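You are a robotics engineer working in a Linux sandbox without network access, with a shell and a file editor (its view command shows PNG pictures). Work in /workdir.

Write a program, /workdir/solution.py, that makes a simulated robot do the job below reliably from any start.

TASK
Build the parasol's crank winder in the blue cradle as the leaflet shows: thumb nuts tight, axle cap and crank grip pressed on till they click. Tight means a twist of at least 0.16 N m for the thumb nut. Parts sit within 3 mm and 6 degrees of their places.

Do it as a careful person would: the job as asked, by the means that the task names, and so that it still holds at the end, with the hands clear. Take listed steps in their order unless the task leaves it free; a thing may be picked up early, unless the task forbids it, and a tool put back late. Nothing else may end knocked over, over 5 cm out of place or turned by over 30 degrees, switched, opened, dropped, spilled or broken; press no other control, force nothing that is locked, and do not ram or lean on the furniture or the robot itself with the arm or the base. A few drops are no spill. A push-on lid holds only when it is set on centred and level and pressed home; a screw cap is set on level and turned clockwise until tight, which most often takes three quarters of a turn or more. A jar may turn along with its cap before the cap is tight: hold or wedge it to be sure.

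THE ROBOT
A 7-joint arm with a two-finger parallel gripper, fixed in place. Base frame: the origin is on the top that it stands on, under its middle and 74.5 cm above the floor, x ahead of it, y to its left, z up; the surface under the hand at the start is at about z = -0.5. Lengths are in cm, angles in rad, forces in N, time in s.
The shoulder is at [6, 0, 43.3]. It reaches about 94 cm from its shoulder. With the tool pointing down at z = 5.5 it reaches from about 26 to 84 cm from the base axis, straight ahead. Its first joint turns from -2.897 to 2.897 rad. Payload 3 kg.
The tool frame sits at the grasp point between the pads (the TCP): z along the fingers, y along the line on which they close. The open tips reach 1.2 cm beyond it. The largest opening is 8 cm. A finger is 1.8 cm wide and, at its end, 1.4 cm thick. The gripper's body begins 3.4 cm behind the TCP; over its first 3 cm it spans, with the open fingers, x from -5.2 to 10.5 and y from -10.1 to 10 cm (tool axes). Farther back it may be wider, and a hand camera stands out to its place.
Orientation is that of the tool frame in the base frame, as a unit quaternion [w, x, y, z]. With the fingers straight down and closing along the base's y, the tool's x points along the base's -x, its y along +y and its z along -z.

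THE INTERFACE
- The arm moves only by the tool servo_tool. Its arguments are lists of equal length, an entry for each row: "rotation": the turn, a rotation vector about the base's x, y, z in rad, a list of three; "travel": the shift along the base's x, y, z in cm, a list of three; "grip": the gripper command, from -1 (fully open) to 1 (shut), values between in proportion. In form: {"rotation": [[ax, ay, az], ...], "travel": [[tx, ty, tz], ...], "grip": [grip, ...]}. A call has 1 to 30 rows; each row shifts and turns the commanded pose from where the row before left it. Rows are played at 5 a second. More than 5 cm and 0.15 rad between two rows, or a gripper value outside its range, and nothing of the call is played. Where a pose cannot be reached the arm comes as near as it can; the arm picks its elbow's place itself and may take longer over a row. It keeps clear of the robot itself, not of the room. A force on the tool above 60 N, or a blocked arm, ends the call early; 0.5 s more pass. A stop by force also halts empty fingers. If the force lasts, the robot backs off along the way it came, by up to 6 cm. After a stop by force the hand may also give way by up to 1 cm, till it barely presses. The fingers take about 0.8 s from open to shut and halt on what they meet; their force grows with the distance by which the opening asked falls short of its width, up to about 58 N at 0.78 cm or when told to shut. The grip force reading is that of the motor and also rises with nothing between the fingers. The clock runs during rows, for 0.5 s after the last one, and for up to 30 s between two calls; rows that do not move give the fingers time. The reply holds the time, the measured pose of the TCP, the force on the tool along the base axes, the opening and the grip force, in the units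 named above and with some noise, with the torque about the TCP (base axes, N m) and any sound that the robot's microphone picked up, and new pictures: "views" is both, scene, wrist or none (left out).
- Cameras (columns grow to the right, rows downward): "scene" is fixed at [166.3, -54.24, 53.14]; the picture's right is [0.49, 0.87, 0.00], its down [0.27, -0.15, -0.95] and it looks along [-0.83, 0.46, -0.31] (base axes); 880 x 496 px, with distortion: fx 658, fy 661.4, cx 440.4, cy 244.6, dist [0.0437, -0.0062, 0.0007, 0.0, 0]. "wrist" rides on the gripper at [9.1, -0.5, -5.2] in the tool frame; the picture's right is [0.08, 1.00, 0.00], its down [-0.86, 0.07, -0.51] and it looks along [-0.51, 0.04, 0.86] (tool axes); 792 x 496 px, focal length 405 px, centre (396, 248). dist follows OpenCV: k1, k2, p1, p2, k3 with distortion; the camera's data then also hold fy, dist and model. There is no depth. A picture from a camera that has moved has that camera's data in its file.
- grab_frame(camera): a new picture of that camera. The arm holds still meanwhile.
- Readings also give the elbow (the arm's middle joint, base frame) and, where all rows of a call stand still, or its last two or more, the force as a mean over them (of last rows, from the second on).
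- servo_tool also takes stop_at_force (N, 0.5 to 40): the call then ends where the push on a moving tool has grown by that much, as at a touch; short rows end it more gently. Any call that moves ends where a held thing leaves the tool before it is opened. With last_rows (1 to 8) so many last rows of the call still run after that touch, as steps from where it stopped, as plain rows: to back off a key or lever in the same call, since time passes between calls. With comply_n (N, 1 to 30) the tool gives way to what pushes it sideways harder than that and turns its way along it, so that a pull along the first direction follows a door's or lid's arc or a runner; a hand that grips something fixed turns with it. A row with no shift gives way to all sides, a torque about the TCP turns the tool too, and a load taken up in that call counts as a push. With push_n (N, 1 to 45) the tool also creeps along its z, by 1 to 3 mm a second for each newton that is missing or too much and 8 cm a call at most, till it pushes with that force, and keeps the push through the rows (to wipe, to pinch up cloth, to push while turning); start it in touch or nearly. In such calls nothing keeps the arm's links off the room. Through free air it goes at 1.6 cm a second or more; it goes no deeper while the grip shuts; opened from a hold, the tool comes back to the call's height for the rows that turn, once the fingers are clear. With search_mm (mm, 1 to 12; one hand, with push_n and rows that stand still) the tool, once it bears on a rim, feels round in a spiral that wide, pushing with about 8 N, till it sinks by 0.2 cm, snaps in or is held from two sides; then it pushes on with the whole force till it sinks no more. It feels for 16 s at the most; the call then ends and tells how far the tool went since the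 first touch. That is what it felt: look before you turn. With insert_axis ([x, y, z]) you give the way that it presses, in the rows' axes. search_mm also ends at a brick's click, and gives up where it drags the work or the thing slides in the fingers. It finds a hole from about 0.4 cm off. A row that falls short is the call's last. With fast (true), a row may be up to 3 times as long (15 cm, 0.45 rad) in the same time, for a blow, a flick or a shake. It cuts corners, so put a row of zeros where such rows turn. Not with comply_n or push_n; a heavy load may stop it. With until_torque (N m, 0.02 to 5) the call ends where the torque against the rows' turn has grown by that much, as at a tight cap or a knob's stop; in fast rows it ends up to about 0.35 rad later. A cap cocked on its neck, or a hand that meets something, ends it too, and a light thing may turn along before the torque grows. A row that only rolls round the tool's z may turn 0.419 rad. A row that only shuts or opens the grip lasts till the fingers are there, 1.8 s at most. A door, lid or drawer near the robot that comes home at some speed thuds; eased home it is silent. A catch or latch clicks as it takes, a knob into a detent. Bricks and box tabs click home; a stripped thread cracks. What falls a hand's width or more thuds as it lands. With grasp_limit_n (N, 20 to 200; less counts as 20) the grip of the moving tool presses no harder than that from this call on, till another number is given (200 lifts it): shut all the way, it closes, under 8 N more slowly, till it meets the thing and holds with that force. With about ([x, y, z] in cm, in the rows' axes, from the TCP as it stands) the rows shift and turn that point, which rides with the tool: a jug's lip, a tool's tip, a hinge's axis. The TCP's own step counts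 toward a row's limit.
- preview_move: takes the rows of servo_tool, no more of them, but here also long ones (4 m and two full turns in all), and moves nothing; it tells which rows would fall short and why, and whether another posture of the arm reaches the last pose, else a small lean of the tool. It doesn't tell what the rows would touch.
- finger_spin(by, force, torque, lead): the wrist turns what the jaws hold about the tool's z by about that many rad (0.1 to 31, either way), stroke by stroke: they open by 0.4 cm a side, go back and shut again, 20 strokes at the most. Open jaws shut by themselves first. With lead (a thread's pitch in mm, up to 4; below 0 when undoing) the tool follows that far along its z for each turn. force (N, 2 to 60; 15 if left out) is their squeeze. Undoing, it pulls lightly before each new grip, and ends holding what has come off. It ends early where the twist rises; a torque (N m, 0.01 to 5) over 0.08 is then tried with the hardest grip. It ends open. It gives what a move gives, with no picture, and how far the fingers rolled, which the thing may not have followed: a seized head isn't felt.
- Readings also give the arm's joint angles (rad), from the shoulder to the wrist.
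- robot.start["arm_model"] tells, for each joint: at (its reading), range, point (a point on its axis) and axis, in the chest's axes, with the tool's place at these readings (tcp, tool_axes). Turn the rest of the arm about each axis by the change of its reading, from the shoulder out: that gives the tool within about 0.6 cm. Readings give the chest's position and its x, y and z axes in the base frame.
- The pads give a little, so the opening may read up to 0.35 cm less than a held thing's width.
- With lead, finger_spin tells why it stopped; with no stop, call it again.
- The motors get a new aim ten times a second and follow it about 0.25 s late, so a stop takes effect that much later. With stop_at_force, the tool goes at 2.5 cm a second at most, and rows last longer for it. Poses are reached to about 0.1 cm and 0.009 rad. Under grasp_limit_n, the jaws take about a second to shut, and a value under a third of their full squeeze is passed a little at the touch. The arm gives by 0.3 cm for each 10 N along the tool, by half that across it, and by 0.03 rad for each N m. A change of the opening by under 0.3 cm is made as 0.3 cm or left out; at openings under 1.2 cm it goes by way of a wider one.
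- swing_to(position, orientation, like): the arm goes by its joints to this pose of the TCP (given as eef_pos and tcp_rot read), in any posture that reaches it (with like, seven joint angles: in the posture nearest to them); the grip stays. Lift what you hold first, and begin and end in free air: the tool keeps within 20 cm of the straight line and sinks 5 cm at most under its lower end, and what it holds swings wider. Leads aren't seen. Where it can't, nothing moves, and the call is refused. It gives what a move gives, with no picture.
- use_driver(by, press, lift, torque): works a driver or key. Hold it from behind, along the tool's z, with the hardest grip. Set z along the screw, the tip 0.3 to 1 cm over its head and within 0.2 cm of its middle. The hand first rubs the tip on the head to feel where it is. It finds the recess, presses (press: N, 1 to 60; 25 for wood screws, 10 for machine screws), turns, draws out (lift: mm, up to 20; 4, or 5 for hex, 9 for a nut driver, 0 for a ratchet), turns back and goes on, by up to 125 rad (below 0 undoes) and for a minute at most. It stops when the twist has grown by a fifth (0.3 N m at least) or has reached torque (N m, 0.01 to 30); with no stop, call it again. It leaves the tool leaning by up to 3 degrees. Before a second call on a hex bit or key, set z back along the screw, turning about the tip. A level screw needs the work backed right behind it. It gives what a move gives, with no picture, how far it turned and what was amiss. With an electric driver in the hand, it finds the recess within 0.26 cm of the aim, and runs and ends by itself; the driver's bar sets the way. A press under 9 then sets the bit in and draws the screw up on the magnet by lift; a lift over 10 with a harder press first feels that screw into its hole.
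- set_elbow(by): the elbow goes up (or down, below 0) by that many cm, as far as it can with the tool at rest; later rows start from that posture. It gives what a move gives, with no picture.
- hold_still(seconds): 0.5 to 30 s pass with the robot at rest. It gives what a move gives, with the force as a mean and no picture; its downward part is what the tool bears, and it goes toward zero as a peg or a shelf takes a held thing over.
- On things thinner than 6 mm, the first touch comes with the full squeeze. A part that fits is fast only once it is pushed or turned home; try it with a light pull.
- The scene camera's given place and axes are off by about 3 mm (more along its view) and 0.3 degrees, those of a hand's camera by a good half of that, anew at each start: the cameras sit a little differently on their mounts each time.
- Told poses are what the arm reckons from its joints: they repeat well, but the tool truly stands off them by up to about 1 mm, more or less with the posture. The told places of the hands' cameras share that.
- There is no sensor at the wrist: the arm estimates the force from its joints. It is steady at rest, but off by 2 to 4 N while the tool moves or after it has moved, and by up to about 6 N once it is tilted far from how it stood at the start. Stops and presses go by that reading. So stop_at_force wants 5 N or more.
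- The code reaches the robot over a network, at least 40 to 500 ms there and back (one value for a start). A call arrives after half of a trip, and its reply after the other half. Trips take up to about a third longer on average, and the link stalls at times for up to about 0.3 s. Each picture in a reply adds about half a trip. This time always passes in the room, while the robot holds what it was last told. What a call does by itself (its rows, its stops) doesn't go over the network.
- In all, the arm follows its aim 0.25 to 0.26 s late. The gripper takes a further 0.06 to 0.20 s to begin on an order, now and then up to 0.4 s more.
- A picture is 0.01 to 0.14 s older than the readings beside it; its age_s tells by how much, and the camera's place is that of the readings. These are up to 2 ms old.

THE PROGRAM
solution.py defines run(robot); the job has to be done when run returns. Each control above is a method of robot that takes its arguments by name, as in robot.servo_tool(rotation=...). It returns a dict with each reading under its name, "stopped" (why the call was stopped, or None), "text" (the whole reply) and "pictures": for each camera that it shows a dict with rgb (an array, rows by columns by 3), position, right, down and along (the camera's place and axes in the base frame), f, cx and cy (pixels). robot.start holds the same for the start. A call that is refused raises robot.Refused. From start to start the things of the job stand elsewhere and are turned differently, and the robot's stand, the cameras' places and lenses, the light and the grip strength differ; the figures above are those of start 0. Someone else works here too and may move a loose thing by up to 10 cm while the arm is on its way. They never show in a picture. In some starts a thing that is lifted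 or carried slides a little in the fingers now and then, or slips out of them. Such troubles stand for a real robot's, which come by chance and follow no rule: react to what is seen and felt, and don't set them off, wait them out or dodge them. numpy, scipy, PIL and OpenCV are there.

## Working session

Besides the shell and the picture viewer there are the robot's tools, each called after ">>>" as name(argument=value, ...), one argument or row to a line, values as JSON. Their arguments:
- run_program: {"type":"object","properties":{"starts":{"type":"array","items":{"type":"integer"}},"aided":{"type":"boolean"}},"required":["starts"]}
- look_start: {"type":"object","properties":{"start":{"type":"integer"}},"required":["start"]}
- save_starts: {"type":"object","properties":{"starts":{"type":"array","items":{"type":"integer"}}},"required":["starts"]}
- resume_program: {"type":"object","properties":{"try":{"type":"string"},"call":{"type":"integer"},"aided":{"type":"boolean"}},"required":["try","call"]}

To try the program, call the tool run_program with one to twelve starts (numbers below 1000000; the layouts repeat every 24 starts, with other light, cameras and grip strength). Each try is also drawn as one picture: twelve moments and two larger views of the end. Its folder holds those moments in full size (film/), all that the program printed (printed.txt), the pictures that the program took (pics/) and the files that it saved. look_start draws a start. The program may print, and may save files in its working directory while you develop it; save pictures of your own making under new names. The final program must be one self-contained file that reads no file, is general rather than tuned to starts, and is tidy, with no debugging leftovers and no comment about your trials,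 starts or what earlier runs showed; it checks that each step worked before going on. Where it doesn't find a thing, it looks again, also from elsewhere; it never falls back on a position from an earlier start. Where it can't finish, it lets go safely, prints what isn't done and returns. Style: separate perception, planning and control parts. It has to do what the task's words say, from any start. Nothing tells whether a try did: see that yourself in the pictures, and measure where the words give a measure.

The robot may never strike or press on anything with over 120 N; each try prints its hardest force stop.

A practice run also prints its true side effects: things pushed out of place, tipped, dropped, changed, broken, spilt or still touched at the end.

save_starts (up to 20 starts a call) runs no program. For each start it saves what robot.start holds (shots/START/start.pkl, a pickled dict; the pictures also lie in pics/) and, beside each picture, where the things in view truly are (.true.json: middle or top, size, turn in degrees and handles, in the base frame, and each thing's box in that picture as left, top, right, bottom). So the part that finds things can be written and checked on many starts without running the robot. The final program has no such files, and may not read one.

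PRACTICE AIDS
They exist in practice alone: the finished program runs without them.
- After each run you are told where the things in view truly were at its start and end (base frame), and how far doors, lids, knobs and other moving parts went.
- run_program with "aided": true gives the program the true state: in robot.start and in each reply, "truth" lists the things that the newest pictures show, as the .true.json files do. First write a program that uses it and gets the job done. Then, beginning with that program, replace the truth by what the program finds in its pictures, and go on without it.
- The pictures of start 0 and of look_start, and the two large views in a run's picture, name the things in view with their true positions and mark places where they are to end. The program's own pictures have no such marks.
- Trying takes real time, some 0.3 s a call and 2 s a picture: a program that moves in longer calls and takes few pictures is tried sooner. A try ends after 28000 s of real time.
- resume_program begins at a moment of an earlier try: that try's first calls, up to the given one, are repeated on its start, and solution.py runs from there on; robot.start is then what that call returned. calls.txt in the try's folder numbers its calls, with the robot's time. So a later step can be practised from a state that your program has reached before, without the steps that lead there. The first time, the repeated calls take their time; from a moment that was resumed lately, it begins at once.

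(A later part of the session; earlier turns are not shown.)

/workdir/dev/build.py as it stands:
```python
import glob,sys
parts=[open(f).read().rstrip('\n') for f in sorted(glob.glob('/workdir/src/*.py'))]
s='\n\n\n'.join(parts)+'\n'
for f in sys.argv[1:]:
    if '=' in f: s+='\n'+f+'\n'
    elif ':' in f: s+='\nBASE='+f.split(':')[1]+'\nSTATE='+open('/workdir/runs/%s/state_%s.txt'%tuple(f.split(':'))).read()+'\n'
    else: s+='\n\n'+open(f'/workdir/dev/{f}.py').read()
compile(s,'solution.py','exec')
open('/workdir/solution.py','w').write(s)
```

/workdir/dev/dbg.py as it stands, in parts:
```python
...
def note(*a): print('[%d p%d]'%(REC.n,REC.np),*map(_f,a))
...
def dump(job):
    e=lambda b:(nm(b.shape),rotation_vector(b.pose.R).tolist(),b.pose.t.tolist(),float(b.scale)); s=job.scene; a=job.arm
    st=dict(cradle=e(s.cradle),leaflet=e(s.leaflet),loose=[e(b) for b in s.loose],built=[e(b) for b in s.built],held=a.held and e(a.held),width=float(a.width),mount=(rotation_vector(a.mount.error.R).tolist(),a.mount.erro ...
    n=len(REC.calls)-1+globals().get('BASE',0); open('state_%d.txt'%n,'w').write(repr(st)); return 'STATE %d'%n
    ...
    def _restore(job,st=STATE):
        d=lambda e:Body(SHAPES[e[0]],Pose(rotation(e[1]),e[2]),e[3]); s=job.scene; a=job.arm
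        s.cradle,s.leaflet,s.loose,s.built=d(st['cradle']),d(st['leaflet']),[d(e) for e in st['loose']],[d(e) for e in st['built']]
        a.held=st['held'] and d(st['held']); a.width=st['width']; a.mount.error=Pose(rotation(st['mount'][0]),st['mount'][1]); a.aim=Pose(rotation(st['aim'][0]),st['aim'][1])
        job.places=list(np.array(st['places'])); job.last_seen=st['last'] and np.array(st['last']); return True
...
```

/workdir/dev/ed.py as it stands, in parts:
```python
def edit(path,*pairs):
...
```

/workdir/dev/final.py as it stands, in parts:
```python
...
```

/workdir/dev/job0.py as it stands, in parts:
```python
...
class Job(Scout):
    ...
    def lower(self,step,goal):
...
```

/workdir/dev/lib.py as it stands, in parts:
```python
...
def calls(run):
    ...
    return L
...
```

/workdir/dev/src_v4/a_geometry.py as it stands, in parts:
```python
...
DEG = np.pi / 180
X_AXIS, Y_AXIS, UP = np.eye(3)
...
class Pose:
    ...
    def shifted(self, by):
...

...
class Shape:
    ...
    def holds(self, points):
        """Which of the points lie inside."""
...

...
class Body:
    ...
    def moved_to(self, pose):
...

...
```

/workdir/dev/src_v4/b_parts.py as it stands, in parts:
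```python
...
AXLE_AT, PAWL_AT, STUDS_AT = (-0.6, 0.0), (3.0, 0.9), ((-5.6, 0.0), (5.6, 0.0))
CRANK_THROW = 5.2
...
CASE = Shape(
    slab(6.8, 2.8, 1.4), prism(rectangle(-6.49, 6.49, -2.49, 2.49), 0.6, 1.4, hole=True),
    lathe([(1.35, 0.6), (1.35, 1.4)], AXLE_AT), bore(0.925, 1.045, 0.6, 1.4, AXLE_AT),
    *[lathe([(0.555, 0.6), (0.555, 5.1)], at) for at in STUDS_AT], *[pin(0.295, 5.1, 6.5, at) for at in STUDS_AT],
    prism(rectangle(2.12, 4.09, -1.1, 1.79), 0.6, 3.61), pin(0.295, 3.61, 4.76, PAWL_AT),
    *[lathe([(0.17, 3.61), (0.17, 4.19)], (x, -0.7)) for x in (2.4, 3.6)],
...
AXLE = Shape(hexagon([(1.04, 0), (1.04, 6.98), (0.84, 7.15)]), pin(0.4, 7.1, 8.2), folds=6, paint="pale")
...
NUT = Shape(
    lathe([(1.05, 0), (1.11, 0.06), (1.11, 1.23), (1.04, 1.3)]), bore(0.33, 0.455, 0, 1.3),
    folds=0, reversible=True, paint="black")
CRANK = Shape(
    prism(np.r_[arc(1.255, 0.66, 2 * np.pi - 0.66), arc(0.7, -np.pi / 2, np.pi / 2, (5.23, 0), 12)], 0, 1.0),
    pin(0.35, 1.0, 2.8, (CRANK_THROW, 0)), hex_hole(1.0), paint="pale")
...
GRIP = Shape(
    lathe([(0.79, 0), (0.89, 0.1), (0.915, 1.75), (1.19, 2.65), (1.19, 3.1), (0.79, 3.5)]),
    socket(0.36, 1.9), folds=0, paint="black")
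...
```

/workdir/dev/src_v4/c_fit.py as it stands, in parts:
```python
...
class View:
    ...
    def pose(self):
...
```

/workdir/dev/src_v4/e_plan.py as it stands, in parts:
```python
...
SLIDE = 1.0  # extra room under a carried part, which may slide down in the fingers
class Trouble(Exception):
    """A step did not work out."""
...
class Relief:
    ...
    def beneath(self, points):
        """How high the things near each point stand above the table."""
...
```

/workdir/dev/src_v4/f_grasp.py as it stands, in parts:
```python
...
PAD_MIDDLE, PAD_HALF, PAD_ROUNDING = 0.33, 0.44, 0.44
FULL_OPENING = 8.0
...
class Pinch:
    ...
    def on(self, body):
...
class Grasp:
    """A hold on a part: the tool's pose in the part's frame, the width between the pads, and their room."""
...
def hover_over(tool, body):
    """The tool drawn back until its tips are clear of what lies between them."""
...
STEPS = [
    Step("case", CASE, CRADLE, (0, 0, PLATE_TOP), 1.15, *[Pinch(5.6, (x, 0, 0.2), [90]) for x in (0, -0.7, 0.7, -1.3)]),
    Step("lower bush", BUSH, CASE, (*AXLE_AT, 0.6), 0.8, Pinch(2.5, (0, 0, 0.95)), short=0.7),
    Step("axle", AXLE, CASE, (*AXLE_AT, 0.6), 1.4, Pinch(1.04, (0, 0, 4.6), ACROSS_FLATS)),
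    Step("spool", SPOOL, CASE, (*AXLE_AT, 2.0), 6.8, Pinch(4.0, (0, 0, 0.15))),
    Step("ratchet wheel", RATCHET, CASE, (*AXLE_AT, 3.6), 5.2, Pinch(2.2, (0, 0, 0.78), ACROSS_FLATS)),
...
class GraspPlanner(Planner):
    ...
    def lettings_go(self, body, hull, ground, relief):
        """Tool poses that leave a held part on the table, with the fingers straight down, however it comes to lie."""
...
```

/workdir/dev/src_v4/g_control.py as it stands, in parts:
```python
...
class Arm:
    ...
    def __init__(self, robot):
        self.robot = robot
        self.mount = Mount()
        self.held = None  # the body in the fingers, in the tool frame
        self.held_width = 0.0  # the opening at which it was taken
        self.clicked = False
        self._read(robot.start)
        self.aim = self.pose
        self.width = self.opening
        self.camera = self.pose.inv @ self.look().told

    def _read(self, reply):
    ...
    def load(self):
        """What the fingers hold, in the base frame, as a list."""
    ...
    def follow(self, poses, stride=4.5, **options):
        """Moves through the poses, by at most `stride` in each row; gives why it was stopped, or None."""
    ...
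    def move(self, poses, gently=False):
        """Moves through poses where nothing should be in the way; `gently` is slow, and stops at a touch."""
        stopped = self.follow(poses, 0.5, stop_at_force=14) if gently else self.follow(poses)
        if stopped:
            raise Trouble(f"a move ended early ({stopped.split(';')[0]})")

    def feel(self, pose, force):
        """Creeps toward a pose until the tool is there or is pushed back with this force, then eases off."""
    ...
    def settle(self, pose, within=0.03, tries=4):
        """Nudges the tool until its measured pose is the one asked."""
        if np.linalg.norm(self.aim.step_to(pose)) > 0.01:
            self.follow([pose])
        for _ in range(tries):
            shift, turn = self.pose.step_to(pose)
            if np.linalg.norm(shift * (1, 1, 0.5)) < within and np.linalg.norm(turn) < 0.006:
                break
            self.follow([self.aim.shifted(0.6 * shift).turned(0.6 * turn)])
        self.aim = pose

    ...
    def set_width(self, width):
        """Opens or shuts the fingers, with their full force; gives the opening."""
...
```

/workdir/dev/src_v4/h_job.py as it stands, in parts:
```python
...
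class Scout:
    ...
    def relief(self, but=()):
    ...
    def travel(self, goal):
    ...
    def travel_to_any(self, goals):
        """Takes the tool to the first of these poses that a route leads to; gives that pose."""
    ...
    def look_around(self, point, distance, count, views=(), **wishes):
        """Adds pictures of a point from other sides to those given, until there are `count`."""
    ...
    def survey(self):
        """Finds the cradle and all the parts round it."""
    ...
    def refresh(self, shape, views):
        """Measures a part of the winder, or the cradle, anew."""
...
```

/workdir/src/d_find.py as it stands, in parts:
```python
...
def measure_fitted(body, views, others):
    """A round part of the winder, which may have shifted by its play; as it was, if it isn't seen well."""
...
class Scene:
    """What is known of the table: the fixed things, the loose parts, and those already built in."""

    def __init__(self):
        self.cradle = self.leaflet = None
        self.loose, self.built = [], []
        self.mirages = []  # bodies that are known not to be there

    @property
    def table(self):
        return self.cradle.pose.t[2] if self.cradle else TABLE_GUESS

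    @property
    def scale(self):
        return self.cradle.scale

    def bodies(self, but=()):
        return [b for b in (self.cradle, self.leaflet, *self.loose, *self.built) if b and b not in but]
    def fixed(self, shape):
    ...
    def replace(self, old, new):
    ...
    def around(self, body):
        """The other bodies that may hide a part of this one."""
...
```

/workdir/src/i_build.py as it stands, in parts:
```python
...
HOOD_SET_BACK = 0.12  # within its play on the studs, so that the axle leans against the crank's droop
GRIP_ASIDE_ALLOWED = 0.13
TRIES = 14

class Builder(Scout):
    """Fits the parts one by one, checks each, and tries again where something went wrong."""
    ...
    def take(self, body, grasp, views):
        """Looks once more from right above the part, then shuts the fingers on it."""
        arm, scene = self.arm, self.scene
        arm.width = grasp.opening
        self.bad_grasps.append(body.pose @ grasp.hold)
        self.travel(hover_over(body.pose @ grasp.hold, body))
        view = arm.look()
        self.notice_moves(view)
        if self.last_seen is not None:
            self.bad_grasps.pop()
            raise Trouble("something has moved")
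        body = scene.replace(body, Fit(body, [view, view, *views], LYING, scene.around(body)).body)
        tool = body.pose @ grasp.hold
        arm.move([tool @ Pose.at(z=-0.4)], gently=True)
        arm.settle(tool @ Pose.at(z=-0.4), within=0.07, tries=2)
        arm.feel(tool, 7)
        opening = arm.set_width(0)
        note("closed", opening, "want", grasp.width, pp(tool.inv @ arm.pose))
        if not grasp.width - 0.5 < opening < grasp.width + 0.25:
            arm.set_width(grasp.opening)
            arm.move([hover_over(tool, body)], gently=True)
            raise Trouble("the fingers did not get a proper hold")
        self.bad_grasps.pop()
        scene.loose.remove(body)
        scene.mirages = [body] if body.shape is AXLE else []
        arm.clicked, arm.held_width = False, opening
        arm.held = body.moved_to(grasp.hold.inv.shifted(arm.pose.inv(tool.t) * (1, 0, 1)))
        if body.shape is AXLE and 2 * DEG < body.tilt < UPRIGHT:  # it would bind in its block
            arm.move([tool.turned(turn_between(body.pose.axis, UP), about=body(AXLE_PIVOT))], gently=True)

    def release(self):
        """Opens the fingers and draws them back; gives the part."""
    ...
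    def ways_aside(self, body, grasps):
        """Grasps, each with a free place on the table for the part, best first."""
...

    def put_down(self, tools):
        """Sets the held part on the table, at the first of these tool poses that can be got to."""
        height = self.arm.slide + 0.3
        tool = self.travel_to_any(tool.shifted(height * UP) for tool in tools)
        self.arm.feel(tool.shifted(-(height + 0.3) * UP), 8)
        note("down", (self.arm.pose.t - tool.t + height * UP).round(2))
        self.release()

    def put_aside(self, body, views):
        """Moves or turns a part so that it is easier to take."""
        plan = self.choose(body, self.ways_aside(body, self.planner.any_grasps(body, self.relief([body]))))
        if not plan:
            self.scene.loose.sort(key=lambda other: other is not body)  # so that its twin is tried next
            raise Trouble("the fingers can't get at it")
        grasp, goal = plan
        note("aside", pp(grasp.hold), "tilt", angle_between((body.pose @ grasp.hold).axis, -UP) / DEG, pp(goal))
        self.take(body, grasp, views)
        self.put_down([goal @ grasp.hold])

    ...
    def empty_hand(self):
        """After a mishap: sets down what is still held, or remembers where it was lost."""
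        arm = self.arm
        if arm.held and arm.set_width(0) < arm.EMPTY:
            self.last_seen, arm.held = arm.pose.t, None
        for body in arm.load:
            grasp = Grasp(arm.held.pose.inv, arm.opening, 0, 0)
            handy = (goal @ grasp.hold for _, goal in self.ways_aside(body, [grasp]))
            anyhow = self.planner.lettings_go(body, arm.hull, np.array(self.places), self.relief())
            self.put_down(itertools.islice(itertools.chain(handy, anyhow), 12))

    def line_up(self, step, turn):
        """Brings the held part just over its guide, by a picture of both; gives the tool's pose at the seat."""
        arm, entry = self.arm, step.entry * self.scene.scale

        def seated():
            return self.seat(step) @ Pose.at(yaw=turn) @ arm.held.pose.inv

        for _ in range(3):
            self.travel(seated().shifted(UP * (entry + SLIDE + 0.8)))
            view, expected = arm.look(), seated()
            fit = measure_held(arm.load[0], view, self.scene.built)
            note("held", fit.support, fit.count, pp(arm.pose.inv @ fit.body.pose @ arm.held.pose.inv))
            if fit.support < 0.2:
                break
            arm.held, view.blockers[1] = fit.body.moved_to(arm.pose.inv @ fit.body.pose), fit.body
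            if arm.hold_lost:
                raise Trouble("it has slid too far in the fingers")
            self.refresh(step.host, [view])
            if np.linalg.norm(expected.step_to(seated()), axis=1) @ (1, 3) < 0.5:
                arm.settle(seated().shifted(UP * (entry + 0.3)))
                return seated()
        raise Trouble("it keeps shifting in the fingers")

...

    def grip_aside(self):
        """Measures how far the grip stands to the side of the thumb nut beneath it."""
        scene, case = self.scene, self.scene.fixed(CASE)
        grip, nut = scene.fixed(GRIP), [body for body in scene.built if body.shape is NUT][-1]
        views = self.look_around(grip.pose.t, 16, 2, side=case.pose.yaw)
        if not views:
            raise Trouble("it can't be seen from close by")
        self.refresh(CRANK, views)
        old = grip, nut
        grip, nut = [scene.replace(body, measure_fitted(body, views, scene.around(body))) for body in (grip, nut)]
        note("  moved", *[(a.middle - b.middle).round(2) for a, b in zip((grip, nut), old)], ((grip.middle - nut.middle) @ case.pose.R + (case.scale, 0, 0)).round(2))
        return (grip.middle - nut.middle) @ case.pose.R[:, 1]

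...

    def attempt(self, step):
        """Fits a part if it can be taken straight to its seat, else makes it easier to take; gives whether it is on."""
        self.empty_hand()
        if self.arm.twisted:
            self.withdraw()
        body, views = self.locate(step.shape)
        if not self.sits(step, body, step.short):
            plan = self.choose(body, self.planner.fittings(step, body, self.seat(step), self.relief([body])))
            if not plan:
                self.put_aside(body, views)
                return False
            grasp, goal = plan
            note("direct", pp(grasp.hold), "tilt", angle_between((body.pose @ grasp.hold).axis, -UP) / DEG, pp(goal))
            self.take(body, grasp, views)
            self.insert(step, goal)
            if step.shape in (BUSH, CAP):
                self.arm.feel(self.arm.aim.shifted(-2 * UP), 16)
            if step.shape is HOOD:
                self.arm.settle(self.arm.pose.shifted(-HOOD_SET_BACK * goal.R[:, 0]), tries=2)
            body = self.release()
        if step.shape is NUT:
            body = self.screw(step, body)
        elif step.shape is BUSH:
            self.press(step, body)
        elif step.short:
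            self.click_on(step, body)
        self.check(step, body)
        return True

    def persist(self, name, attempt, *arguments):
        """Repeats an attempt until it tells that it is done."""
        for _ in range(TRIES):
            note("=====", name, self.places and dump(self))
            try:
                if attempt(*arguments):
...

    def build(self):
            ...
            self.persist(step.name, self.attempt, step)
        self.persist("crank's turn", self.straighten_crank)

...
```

View /workdir/runs/073_start9606/film.png

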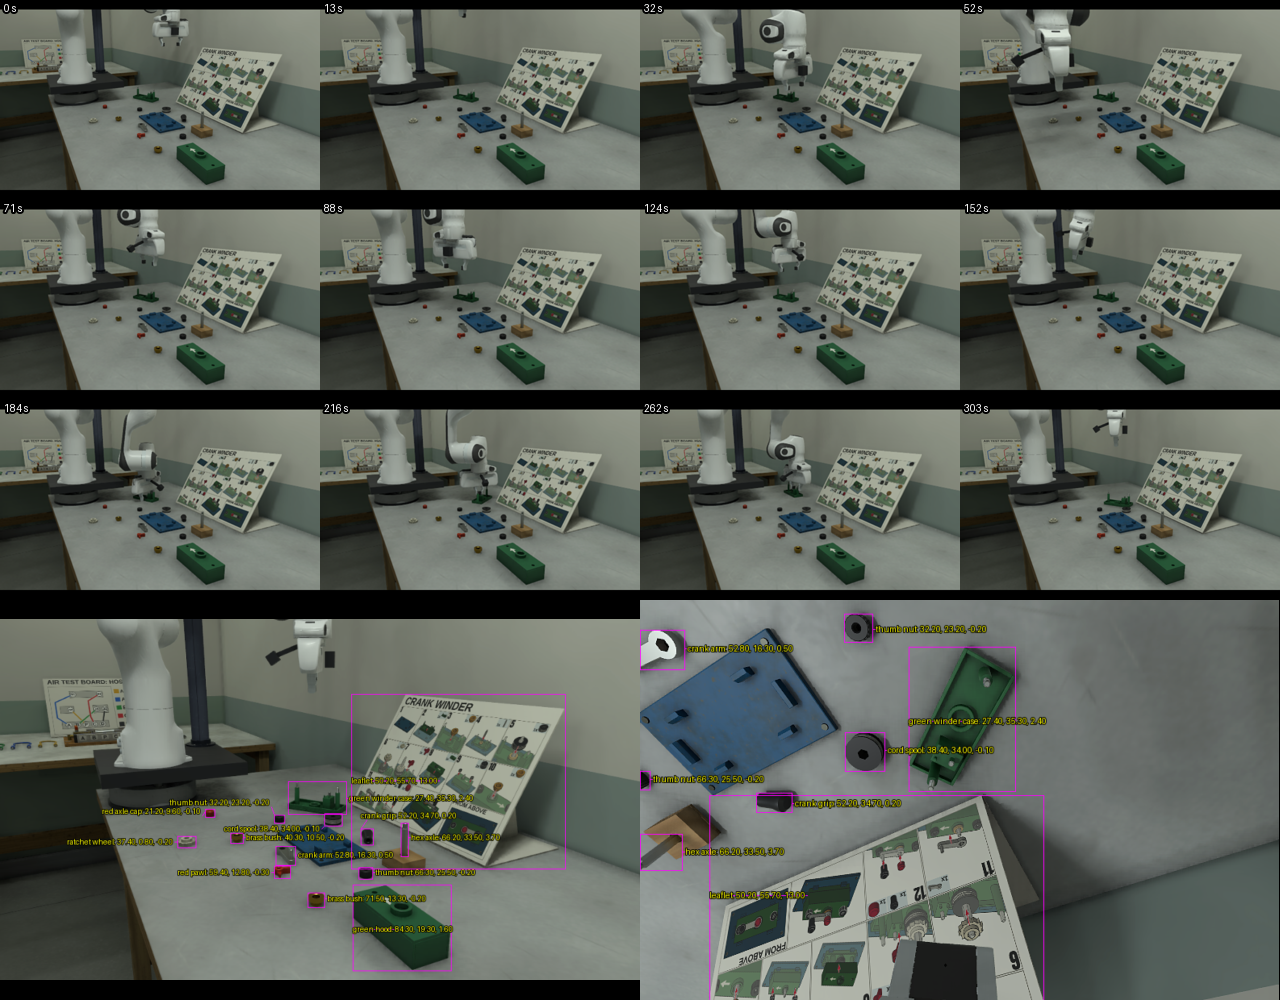

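```bash
cd /workdir && dev/lg 073_start9606 | grep -v "search Search" | cut -c1-150 | tail -n +37;  grep -v "  pic" runs/073_start9606/calls_log.txt | awk '$1>=79 && $1<=92' | sed 's/stop_at_force/saf/;s/(the readings.*//;s/stops so far.*at 86 N//' | cut -c1-190; dev/brief 73 | awk '/start9607/{p=1} /start9610/{p=0} p' | cut -c1-140; for s in 9610 9605; do awk '/===== hood/{p=1} /===== crank arm/{p=0} p' runs/073_start$s/log.txt | grep -E "host|check|=====|search" | sed 's/  */ /g;s/ free.*//' | cut -c1-90; done
```

```text
[82 p35] down [-.02 .03 1.25]
[84 p35] ===== case STATE 168
[86 p37] measure .50 .50 moved [-.01 -.66 -1.03] tilt .70 low .11
[86 p37] direct [.69 -. 1.42] r[-180. -. .] tilt .70 [49.67 25.27 .01] r[. . 1.6]
[91 p38] closed 5.58 want 5.62 [.05 -. .04] r[-.1 .1 .2]
case: it slipped out of the fingers
Stopped: gave up on the case. Not fitted: ['case', 'lower bush', 'axle', 'spool', 'ratchet wheel', 'pawl', 'hood', 'first thumb nut', 'second thumb nu
[92 p38] ===== withdrawal STATE 185
real 310 cpu 72 pics 38 mem 527
79 servo_ 257.4 [0.0, 0.0, 0.0] {'grasp_limit_n': 200} -> [23.84, 36.93, 2.78] F [-1.25, 1.25, -1.39] Tz -0.06 op 4.22 39.3 
80 servo_ 259.0 [0.0, 0.0, 1.18] {'saf': 14} -> [23.82, 36.91, 4.01] F [-0.2, 1.5, -1.7] Tz -0.22 op 3.98 30.3 
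81 servo_ 261.9 [-11.67, 4.64, 0.09]  -> [12.11, 41.51, 4.02] F [0.1, 1.0, -3.7] Tz -0.1 op 3.94 38.6 
82 servo_ 263.4 [-0.0, 0.0, -1.6] {'saf': 8} -> [12.12, 41.61, 3.98] F [-0.7, -0.6, 1.0] Tz -0.02 op 3.94 38.4  stopped in row 3: the force on the tool changed by as much as was asked; the c
83 servo_ 264.9 [0.0, 0.0, 0.0] {'grasp_limit_n': 200} -> [12.1, 41.61, 3.97] F [0.06, 1.21, -0.66] Tz -0.04 op 4.86 0.1 
84 servo_ 266.6 [-0.0, 0.01, 4.81]  -> [12.1, 41.56, 8.79] F [-0.2, 0.5, -2.0] Tz -0.15 op 4.86 0.0 
85 servo_ 268.5 [-3.32, -2.11, 8.25]  -> [8.78, 39.41, 17.05] F [-1.7, 2.1, -1.8] Tz -0.1 op 7.96 0.1 
86 servo_ 272.4 [-3.02, 1.06, 0.0]  -> [5.78, 40.54, 17.0] F [0.8, 1.4, -0.6] Tz -0.06 op 7.96 0.1 
87 servo_ 283.7 [2.89, 0.82, -13.61]  -> [8.69, 41.33, 3.38] F [1.3, -0.3, -3.1] Tz -0.09 op 7.04 0.1 
88 servo_ 286.1 [-0.03, 0.06, -2.39] {'saf': 14} -> [8.66, 41.38, 1.01] F [-0.6, -0.1, 0.2] Tz 0.02 op 7.04 0.0 
89 servo_ 287.1 [-0.01, 0.04, 0.02]  -> [8.65, 41.49, 1.02] F [1.4, 0.5, -1.1] Tz 0.0 op 7.04 0.0 
90 servo_ 288.2 [0.0, 0.0, -0.4] {'saf': 7} -> [8.68, 41.46, 0.61] F [0.8, 0.6, -2.6] Tz 0.02 op 7.04 0.1 
91 servo_ 290.1 [0.0, 0.0, 0.0] {'grasp_limit_n': 200} -> [8.69, 41.45, 0.6] F [0.22, 0.19, -1.63] Tz 0.0 op 5.58 38.5 
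92 servo_ 294.5 [35.73, -12.47, 4.02]  -> [27.02, 35.02, 3.88] F [0.6, 1.6, -3.0] Tz -0.08 op 0.0 30.1  stopped in row 16: the held thing left the tool; the commanded pose is now the measure
## 073_start9607
 spool S 214: [122 p45] measure .01 .04 moved [-.35 -.87 -.04] tilt .02 low .04
[122 p45] forget SPOOL
spool: it is not where it was seen
 spool S 220: [126 p48] search Search SPOOL .66 [44.25 12.81 -.02] r[-. -. 47.6]
 pawl S 328: [189 p67] held .53 291 [.21 -.02 .03] r[. -1.4 1.2]
 first thumb nut S 424: [269 p82] twirled .87 12
first thumb nut: it is tight, at .29 N m
[293 p84] host CASE .35 381 [-.02 -.02 .05] r[. . -.4]
 second thumb nut S 517: [337 p91] twirled .84 12
[356 p91] tighten 2.87 .20
second thumb nut: it is tight, at .38 N m
 upper bush S 590: [377 p96] down [.06 .02 1.19]
 upper bush S 613: [381 p98] measure .29 .29 moved [-.52 -.6 .17] tilt 62.75 low .91
[381 p98] forget BUSH
upper bush: it is not where it was seen
 upper bush S 619: [386 p101] search Search BUSH None
[386 p101] search FallenSearch BUSH None
[394 p108] search Search BUSH .49 [41.38 -19.95 .52] r[46.7 13.8 73.5]
[396 p110] measure .07 .18 moved [2.94 1.53 .] tilt 63.16 low -.02
[396 p110] forget BUSH
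upper bush: it is not where it was seen
 upper bush S 657: [400 p113] search Search BUSH None
[400 p113] search FallenSearch BUSH None
[402 p116] search Search BUSH None
[408 p120] search FallenSearch BUSH None
[426 p132] search Search BUSH None
upper bush: it was not found
 upper bush S 730: [428 p134] guide .11 .27 [-.1 -.31 -.] r[2.5 -.6 12.5]
[433 p137] search Search BUSH .55 [40.61 20.43 .72] r[63.7 -8.7 -40.7]
[435 p139] aside tilt 14
 axle cap S 852: axle cap: it has clicked
 crank grip S 903: crank grip: it has clicked
 crank's turn S 954: [574 p166] moved [.02 .05 .04] [-. .03 .02] [-. -.01 3.67]
The winder is built.
  call 531 heard: snap;  call 567 heard: snap;
[172 p61] ===== hood STATE 312
[179 p65] host CASE 0.49 339 [0.01 0.01 0.01] r[ 0. 0. -0.1]
[193 p67] host CASE 0.50 314 [-0.01 -0.02 0.04] r[-0. -0. 0.]
[193 p67] check 0.67 0.67 [-0.13 0.01 -0. ] r[-0. -0. -0.1]
[193 p67] ===== first thumb nut STATE 347
[204 p71] host CASE 0.39 50 [ 0.04 -0.03 -0.01] r[ 0. -0. 0.1]
[228 p73] host CASE 0.50 281 [ 0.04 -0.02 0. ] r[-0. -0. -0.5]
[228 p73] check 0.62 0.62 [-0.03 0.03 -0.03] r[-0. 0. 0.]
[228 p73] ===== second thumb nut STATE 397
[239 p77] host CASE 0.43 310 [ 0.01 0.05 -0. ] r[ 0. 0. -0.3]
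[267 p79] host CASE 0.53 363 [-0.01 -0.05 0. ] r[0. 0. 0.2]
[267 p79] check 0.61 0.61 [-0.03 0.01 -0.03] r[ 0. -0. 0.1]
[267 p79] ===== upper bush STATE 451
[277 p83] host HOOD 0.59 614 [ 0.08 -0.12 0.02] r[ 0. 0. -0.5]
[299 p85] host HOOD 0.55 1011 [ 0.05 0.05 -0.02] r[-0. -0. 0.2]
[299 p85] check 0.60 0.60 [ 0.04 0.03 -0. ] r[ 0. -0. 0.]
[195 p67] ===== hood STATE 346
[204 p71] host CASE 0.51 267 [-0.02 0.01 0. ] r[-0. 0. -0.2]
[216 p73] host CASE 0.43 407 [-0.01 -0.05 -0.04] r[-0. -0. 0.1]
[216 p73] check 0.63 0.63 [-0.1 0.04 0.02] r[-0. -0. -0.1]
[216 p73] ===== first thumb nut STATE 381
[226 p76] ===== first thumb nut STATE 400
[235 p80] host CASE 0.48 96 [0.05 0.05 0.01] r[-0. 0. -0.]
[261 p82] host CASE 0.54 260 [ 0.01 -0.11 0.06] r[ 0. -0. 0.1]
[261 p82] check 0.65 0.65 [-0. 0.04 0.02] r[-0. -0. -0.]
[261 p82] ===== second thumb nut STATE 450
[272 p86] host CASE 0.72 319 [0.01 0.06 0. ] r[ 0. -0. -0.3]
[301 p88] host CASE 0.59 410 [ 0.02 -0.02 0. ] r[ 0. 0. -0.1]
[301 p88] check 0.64 0.64 [-0.02 0.01 -0.01] r[-0. -0. 0.]
[301 p88] ===== upper bush STATE 505
[311 p92] host HOOD 0.69 664 [-0.01 -0.07 0.03] r[ 0. -0. -0.1]
[339 p94] host HOOD 0.69 1171 [ 0.1 -0.03 0.03] r[-0. -0. 0.1]
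[339 p94] check 0.64 0.64 [ 0.01 0.02 -0.01] r[0. 0. 0.1]
```

```bash
cd /workdir && grep -v "  pic" runs/073_start9607/calls_log.txt | awk '$1>=372 && $1<=379' | sed 's/stop_at_force/saf/;s/; the comm.*//' | cut -c1-200; grep -h "\] down" runs/0[4-7]*/log.txt | sed 's/.*\[//;s/\]//' | awk '{n++; if($3>0.6)b++} END{print n,b}'; grep -B2 "377 p96" runs/073_start9607/log.txt | cut -c1-150; python3 - <<'E'
import pickle
L=pickle.load(open('/workdir/runs/073_start9607/calls.pkl','rb')); n=0; import cv2,numpy as np; ims=[]
for name,kw,r in L:
    if name=='grab_frame':
        n+=1
        if n in(96,97,98,100,137,139): print(n,[(t['name'],t['centre'],t['tilt']) for t in r['truth'] if ('bush' in t['name'] or 'cap' in t['name'])])
        if n in(97,98,100): ims.append(cv2.resize(cv2.imdecode(r['pictures']['wrist']['rgb'],1)[...,::-1],(528,331)))
cv2.imwrite('/workdir/view/m.png',np.hstack(ims))
E
```

```text
372 servo_ 1059.5 [-0.03, 0.04, -0.4] {'saf': 7} -> [14.88, 37.52, 1.51] F [0.0, -0.5, 2.0] Tz 0.02 op 4.05 0.0
373 servo_ 1060.8 [0.0, 0.0, 0.0] {'grasp_limit_n': 200} -> [14.88, 37.52, 1.52] F [0.03, -0.51, 2.04] Tz 0.02 op 2.52 65.2
374 servo_ 1062.6 [-0.0, -0.0, 1.58] {'saf': 14} -> [14.93, 37.51, 3.11] F [-0.8, -0.7, 0.6] Tz -0.2 op 2.52 65.2
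375 servo_ 1069.3 [20.59, -19.0, -0.37]  -> [35.46, 18.57, 2.7] F [-0.9, -0.3, -0.2] Tz 0.0 op 1.38 64.9
376 servo_ 1071.0 [5.41, 1.2, 0.04]  -> [40.93, 19.79, 2.77] F [-0.1, -0.7, 1.1] Tz -0.07 op 1.38 64.9
377 servo_ 1072.3 [0.0, -0.0, -1.6] {'saf': 8} -> [40.95, 19.79, 2.6] F [0.4, -0.5, 1.0] Tz -0.09 op 1.38 65.5 stopped in row 4: the force on the tool changed by as much as was asked
378 servo_ 1073.9 [0.0, 0.0, 0.0] {'grasp_limit_n': 200} -> [40.95, 19.79, 2.6] F [0.44, -0.52, 0.91] Tz -0.07 op 2.27 0.0
379 servo_ 1075.2 [0.24, -0.19, 2.48]  -> [41.13, 19.56, 5.06] F [-1.0, 0.1, 0.9] Tz -0.19 op 2.27 0.1
194 3
[367 p95] aside [ 0.23 -0.39  1.47] r[-152.8   88.2    9.5] tilt 7.00 [40.54 20.06 -0.06] r[ 0.  0. 20.]
[373 p96] closed 2.52 want 2.68 [ 0.03  0.04 -0.06] r[ 0.4 -0.3  0.1]
[377 p96] down [0.06 0.02 1.19]
96 [('brass bush', [30.0, 35.1, 2.1], 0), ('brass bush', [14.6, 37.9, 0.6], 0), ('red axle cap', [20.0, 25.8, 0.7], 0)]
97 [('brass bush', [30.0, 35.1, 2.1], 0), ('brass bush', [40.2, 20.0, 1.1], 63), ('red axle cap', [20.0, 25.8, 0.7], 0)]
98 [('brass bush', [30.0, 35.1, 2.1], 0), ('brass bush', [40.2, 20.0, 1.1], 63), ('red axle cap', [20.0, 25.8, 0.7], 0)]
100 [('brass bush', [30.0, 35.1, 2.1], 0), ('brass bush', [40.2, 20.0, 1.1], 63), ('red axle cap', [20.0, 25.8, 0.7], 0)]
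137 [('brass bush', [30.0, 35.1, 2.1], 0), ('brass bush', [40.2, 20.0, 1.1], 63), ('red axle cap', [20.0, 25.8, 0.7], 0)]
139 [('brass bush', [30.0, 35.1, 2.1], 0), ('brass bush', [40.2, 20.0, 1.1], 63), ('red axle cap', [20.0, 25.8, 0.7], 0)]
```

View /workdir/view/m.png

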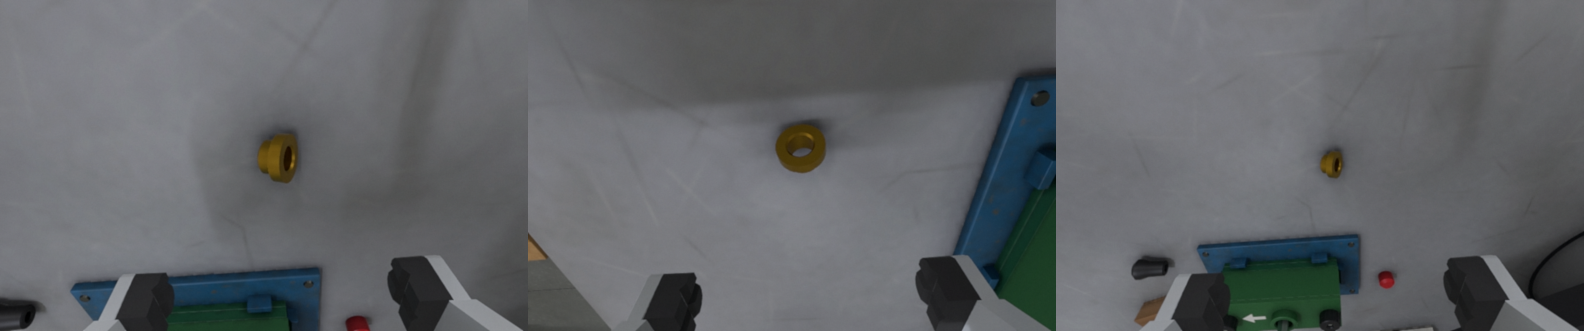

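```bash
cd /workdir && sed -n 32,44p src/d_find.py; sed -n 168,172p src/d_find.py; cat > dev/e_tmp.py <<'E'
exec(open('/workdir/dev/ed.py').read())
edit('src/g_control.py',(('''    @property
    def slide(self):''','''    @property
    def load(self):'''),''),
('''        self.clicked = False
        self._read(robot.start)''','''        self.slide = SLIDE  # how far it may slide down and still hang in the fingers
        self.clicked = False
        self._read(robot.start)'''))
edit('src/i_build.py',('''        if body.shape is AXLE and 2 * DEG''','''        arm.slide = np.linalg.norm(arm.held(AXLE.high * UP)) + PAD_MIDDLE + PAD_HALF if body.shape is AXLE else SLIDE
        if body.shape is AXLE and 2 * DEG'''),
(('''    def put_down(self, tools):''','''    def put_aside('''),'''    def lower(self, depth):
        """Lowers the held part until it touches, by little more than this depth, and leaves it there."""
        arm, scene = self.arm, self.scene
        arm.feel(arm.aim.shifted(-(depth + 0.3) * UP), 8)
        body = self.release()
        note("down", (0.0, 0.0, body.lowest - scene.table))
        scene.replace(body, body.moved_to(body.pose.shifted(UP * (scene.table - body.lowest))))

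    def put_down(self, tools):
        """Sets the held part on the table, at the first of these tool poses that can be got to."""
        height = self.arm.slide + 0.3
        self.travel_to_any(tool.shifted(height * UP) for tool in tools)
        self.lower(height)

'''),
(('''        for body in arm.load:
            grasp = Grasp''','''    def line_up('''),'''        if not arm.held:
            return
        body, grasp = arm.load[0], Grasp(arm.held.pose.inv, arm.opening, 0, 0)
        if arm.hold_lost and not self.relief().beneath(body(body.shape.bulk)).any():
            self.lower(body.lowest - self.scene.table)
            return
        arm.slide = max(arm.slide, min(body.radius, 6))  # there is no telling how it hangs now
        handy = (goal @ grasp.hold for _, goal in self.ways_aside(body, [grasp]))
        anyhow = self.planner.lettings_go(body, arm.hull, np.array(self.places), self.relief())
        self.put_down(itertools.islice(itertools.chain(handy, anyhow), 12))

'''),
('GRIP_ASIDE_ALLOWED = 0.13\n','GRIP_OFFSETS_ALLOWED = (0.13, 0.16, 0.19, 0.22)  # at first, and after each nudge\n'),
(('    def grip_aside(self):','    def attempt(self, step):'),'''    def grip_offset(self):
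        """Measures how far the grip stands off its place as seen from above, by the thumb nut beneath it."""
        scene, case = self.scene, self.scene.fixed(CASE)
        grip, nut = scene.fixed(GRIP), [body for body in scene.built if body.shape is NUT][-1]
        views = self.look_around(grip.pose.t, 16, 2, side=case.pose.yaw)
        if not views:
            raise Trouble("it can't be seen from close by")
        self.refresh(CRANK, views)
        grip, nut = [scene.replace(body, measure_fitted(body, views, scene.around(body))) for body in (grip, nut)]
        place = nut.middle + case.pose.R[:, 0] * case.scale * (AXLE_AT[0] + CRANK_THROW - STUDS_AT[1][0])
        note("offset", ((grip.middle - place) @ case.pose.R)[:2].round(2))
        return (grip.middle - place) * (1, 1, 0)

    def nudge_grip(self, shift):
        """Takes the grip between the fingers and shifts it a little."""
        arm, scene, grip = self.arm, self.scene, self.scene.fixed(GRIP)
        grasps = self.planner.grasps(grip, self.relief([grip]), holds(grip, scene.table, STEPS[-1].pinches[0].on(grip)))
        if not grasps:
            raise Trouble("the fingers can't get at its grip")
        tool, arm.width = grip.pose @ grasps[0].hold, grasps[0].opening
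        self.travel(hover_over(tool, grip))
        arm.move([tool], gently=True)
        arm.set_width(0)
        arm.settle(tool.shifted(shift), within=0.04, tries=2)
        arm.set_width(FULL_OPENING)
        arm.follow([hover_over(arm.aim, grip)], stride=1.0)
        scene.replace(grip, grip.moved_to(grip.pose.shifted(shift)))

    def straighten_crank(self):
        """Nudges the crank within its play until its grip stands over its place; gives whether it does."""
        for allowed in GRIP_OFFSETS_ALLOWED:
            offset = self.grip_offset()
            if np.linalg.norm(offset) < allowed:
                return True
            self.nudge_grip(-offset)
        return False

'''),
('''    def persist(self, name, attempt, *arguments):''','''    def persist(self, name, attempt, *arguments, tries=TRIES):'''),
('for _ in range(TRIES):','for _ in range(tries):'),
('''self.persist("crank's turn", self.straighten_crank)''','''self.persist("crank's turn", self.straighten_crank, tries=3)'''))
edit('dev/dbg.py',("width=float(a.width),","width=float(a.width),hw=float(a.held_width),slide=float(a.slide),"),("a.width=st['width'];","a.width=st['width']; a.held_width=st.get('hw',globals().get('HW',0)); a.slide=st.get('slide',1.0);"))
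E
python3 dev/e_tmp.py && cat > dev/t_case.py <<'E'
def build(self):
    self.survey(); self.persist('case',self.attempt,STEPS[0])
Builder.build=build
if CARRY:
    _eh=Builder.empty_hand
    def eh(self): self.arm.held_width=0; _eh(self)
    Builder.empty_hand=eh
E
python3 dev/build.py 073_start9606:104 HW=5.58 CARRY=0 dbg t_case rec
```

```text
def measure(body, views, others, rounds=3):
    """The best fit to close pictures of a thing that lies about where this body does, on whichever face."""
    at, span = (*body.middle[:2], body.lowest), 0.8 + 0.2 * body.radius
    fit = max((pin_down(all_turns(body.shape, body.scale, [rest], at), views, span, others, LYING)
               for rest in body.shape.rests), key=lambda fit: fit.score + 0.03 * (fit.body.tilt < 0.1))
    leaning = pin_down([body, fit.body], views, 0.5, others, LEANING)
    fit = leaning if leaning.score > fit.score + 0.06 else fit
    if rounds > 1 and flat_distance(fit.body.middle, body.middle) > 0.7 * span:
        return max(fit, measure(fit.body, views, others, rounds - 1), key=lambda fit: fit.score)
    return fit


    def admits(self, body):
        """Whether a body could be there: not inside known ones, in the air, or where it was looked for in vain."""
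        def sunk(depth):
            points = body(body.shape.bulk) - depth * UP
```

>>> resume_program(
  try="073_start9606",
  call=104,
  aided=true,
)

```text
start 9606: the program ran to its end; ended at 311 s after 83 calls; force stops 0; side effects: none; picture: runs/074_start9606/film.png
truly, at the start (base frame, cm): green winder case middle [15.7, 33.4, 2.4], turned 26.0 degrees; brass bush middle [40.3, 10.5, -0.2], turned -112.0 degrees; hex axle middle [66.2, 33.5, 3.7], turned 58.0 degrees; cord spool middle [38.4, 34.0, -0.1], turned 167.0 degrees; ratchet wheel middle [37.4, 0.8, -0.2], turned -125.0 degrees; red pawl middle [59.4, 12.8, -0.3], turned 165.0 degrees; green hood middle [84.3, 19.3, 1.6], turned -179.0 degrees; brass bush middle [71.5, 13.3, -0.2], turned -167.0 degrees; crank arm middle [52.8, 16.3, 0.5], turned -4.0 degrees; thumb nut middle [32.2, 23.2, -0.2], turned 129.0 degrees; thumb nut middle [66.3, 25.5, -0.2], turned 28.0 degrees; red axle cap middle [21.2, 9.6, -0.1], turned -7.0 degrees; crank grip middle [52.2, 34.7, 0.2], turned -27.0 degrees; leaflet middle [50.2, 55.7, 13.0], turned 3.0 degrees
truly, at the end (base frame, cm): green winder case middle [49.7, 25.3, 3.2], turned 2.0 degrees; brass bush middle [40.3, 10.5, -0.2], turned -112.0 degrees; hex axle middle [66.2, 33.5, 3.7], turned 58.0 degrees; cord spool middle [38.4, 34.0, -0.1], turned 167.0 degrees; ratchet wheel middle [37.4, 0.8, -0.2], turned -125.0 degrees; red pawl middle [59.4, 12.8, -0.3], turned 165.0 degrees; green hood middle [84.3, 19.3, 1.6], turned -179.0 degrees; brass bush middle [71.5, 13.3, -0.2], turned -167.0 degrees; crank arm middle [52.8, 16.3, 0.5], turned -4.0 degrees; thumb nut middle [32.2, 23.2, -0.2], turned 129.0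 degrees; thumb nut middle [66.3, 25.5, -0.2], turned 28.0 degrees; red axle cap middle [21.2, 9.6, -0.1], turned -7.0 degrees; crank grip middle [52.2, 34.7, 0.2], turned -27.0 degrees; wooden axle block middle [66.2, 33.5, 0.4], turned 2.0 degrees; leaflet middle [50.2, 55.7, 13.0], turned 3.0 degrees
[44 p16] ===== withdrawal STATE 185
real 93 cpu 23 pics 16 mem 399
```

```bash
cd /workdir && dev/lg | cut -c1-110; grep -v "  pic" runs/074*/calls_log.txt | head -4 | cut -c1-170; python3 dev/build.py 073_start9606:104 HW=5.58 CARRY=1 dbg t_case rec
```

```text
[0 p1] ===== case STATE 105
case: it slipped out of the fingers
[3 p1] ===== case STATE 109
[9 p4] search Search CASE .73 [23.83 38.46 -.75] r[. .1 -96.1]
[11 p6] measure .71 .71 moved [-.02 -.02 -.] tilt .08 low .03
[11 p6] direct [.7 -. 1.41] r[-180. -. .] tilt .08 [49.67 25.27 .01] r[. . 1.6]
[16 p7] closed 5.58 want 5.62 [-.01 .01 .01] r[-.1 -.2 -.1]
case: it slipped out of the fingers
[17 p7] ===== case STATE 138
[23 p10] search Search CASE .70 [23.7 38.34 -.74] r[. -.1 -97.5]
[25 p12] measure .71 .71 moved [. .01 .02] tilt .08 low .06
[25 p12] direct [.7 . 1.41] r[180. -. -.] tilt .08 [49.67 25.27 .01] r[. . 1.6]
[31 p13] closed 5.58 want 5.62 [-.08 . -.04] r[-.2 -.1 .1]
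[34 p14] held .59 1088 [-. -. .32] r[-. .6 -.1]
[34 p14] host CRADLE .70 735 [.03 -.01 -.01] r[. -. .1]
[40 p14] lowered [-. -.05 .] drop .00 False
[44 p16] host CRADLE .78 1731 [-.02 -.01 .03] r[-. . -.]
[44 p16] check .73 .73 [.03 -.05 .03] r[-. . .1] free .74 [.03 -.05 .03] r[-.1 .1 .1]
The winder is built.
[44 p16] ===== withdrawal STATE 185
real 93 cpu 23 pics 16 mem 399
1 servo_ 189.6 [0.0, 0.0, 0.0] {'grasp_limit_n': 200} -> [29.67, 31.14, 4.34] F [-0.27, 2.62, -1.7] Tz -0.04 op 1.9 39.3
2 servo_ 192.0 [0.0, 0.0, 1.68] {'stop_at_force': 14} -> [29.64, 31.13, 6.0] F [-2.3, 0.2, -3.2] Tz -0.02 op 1.8 38.7
3 servo_ 194.8 [-20.93, 10.82, 0.86]  -> [20.39, 33.8, 6.74] F [0.2, 0.1, -1.3] Tz -0.01 op 0.0 30.0 stopped in row 11: the held thing left the tool; the commanded pose i
4 servo_ 195.7 [0.0, 0.0, 0.0] {'grasp_limit_n': 200} -> [20.4, 33.81, 6.75] F [0.44, -0.14, -0.72] Tz -0.04 op 0.0 29.6
```

```bash
cd /workdir && python3 dev/final.py && cp solution.py dev/final_v5.py && wc solution.py && ls src
```

```text
unused local ignored {'shape'}
2313 lines; long: [] []
  2312  13835 118945 solution.py
a_geometry.py
b_parts.py
c_fit.py
d_find.py
e_plan.py
f_grasp.py
g_control.py
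h_job.py
i_build.py
```

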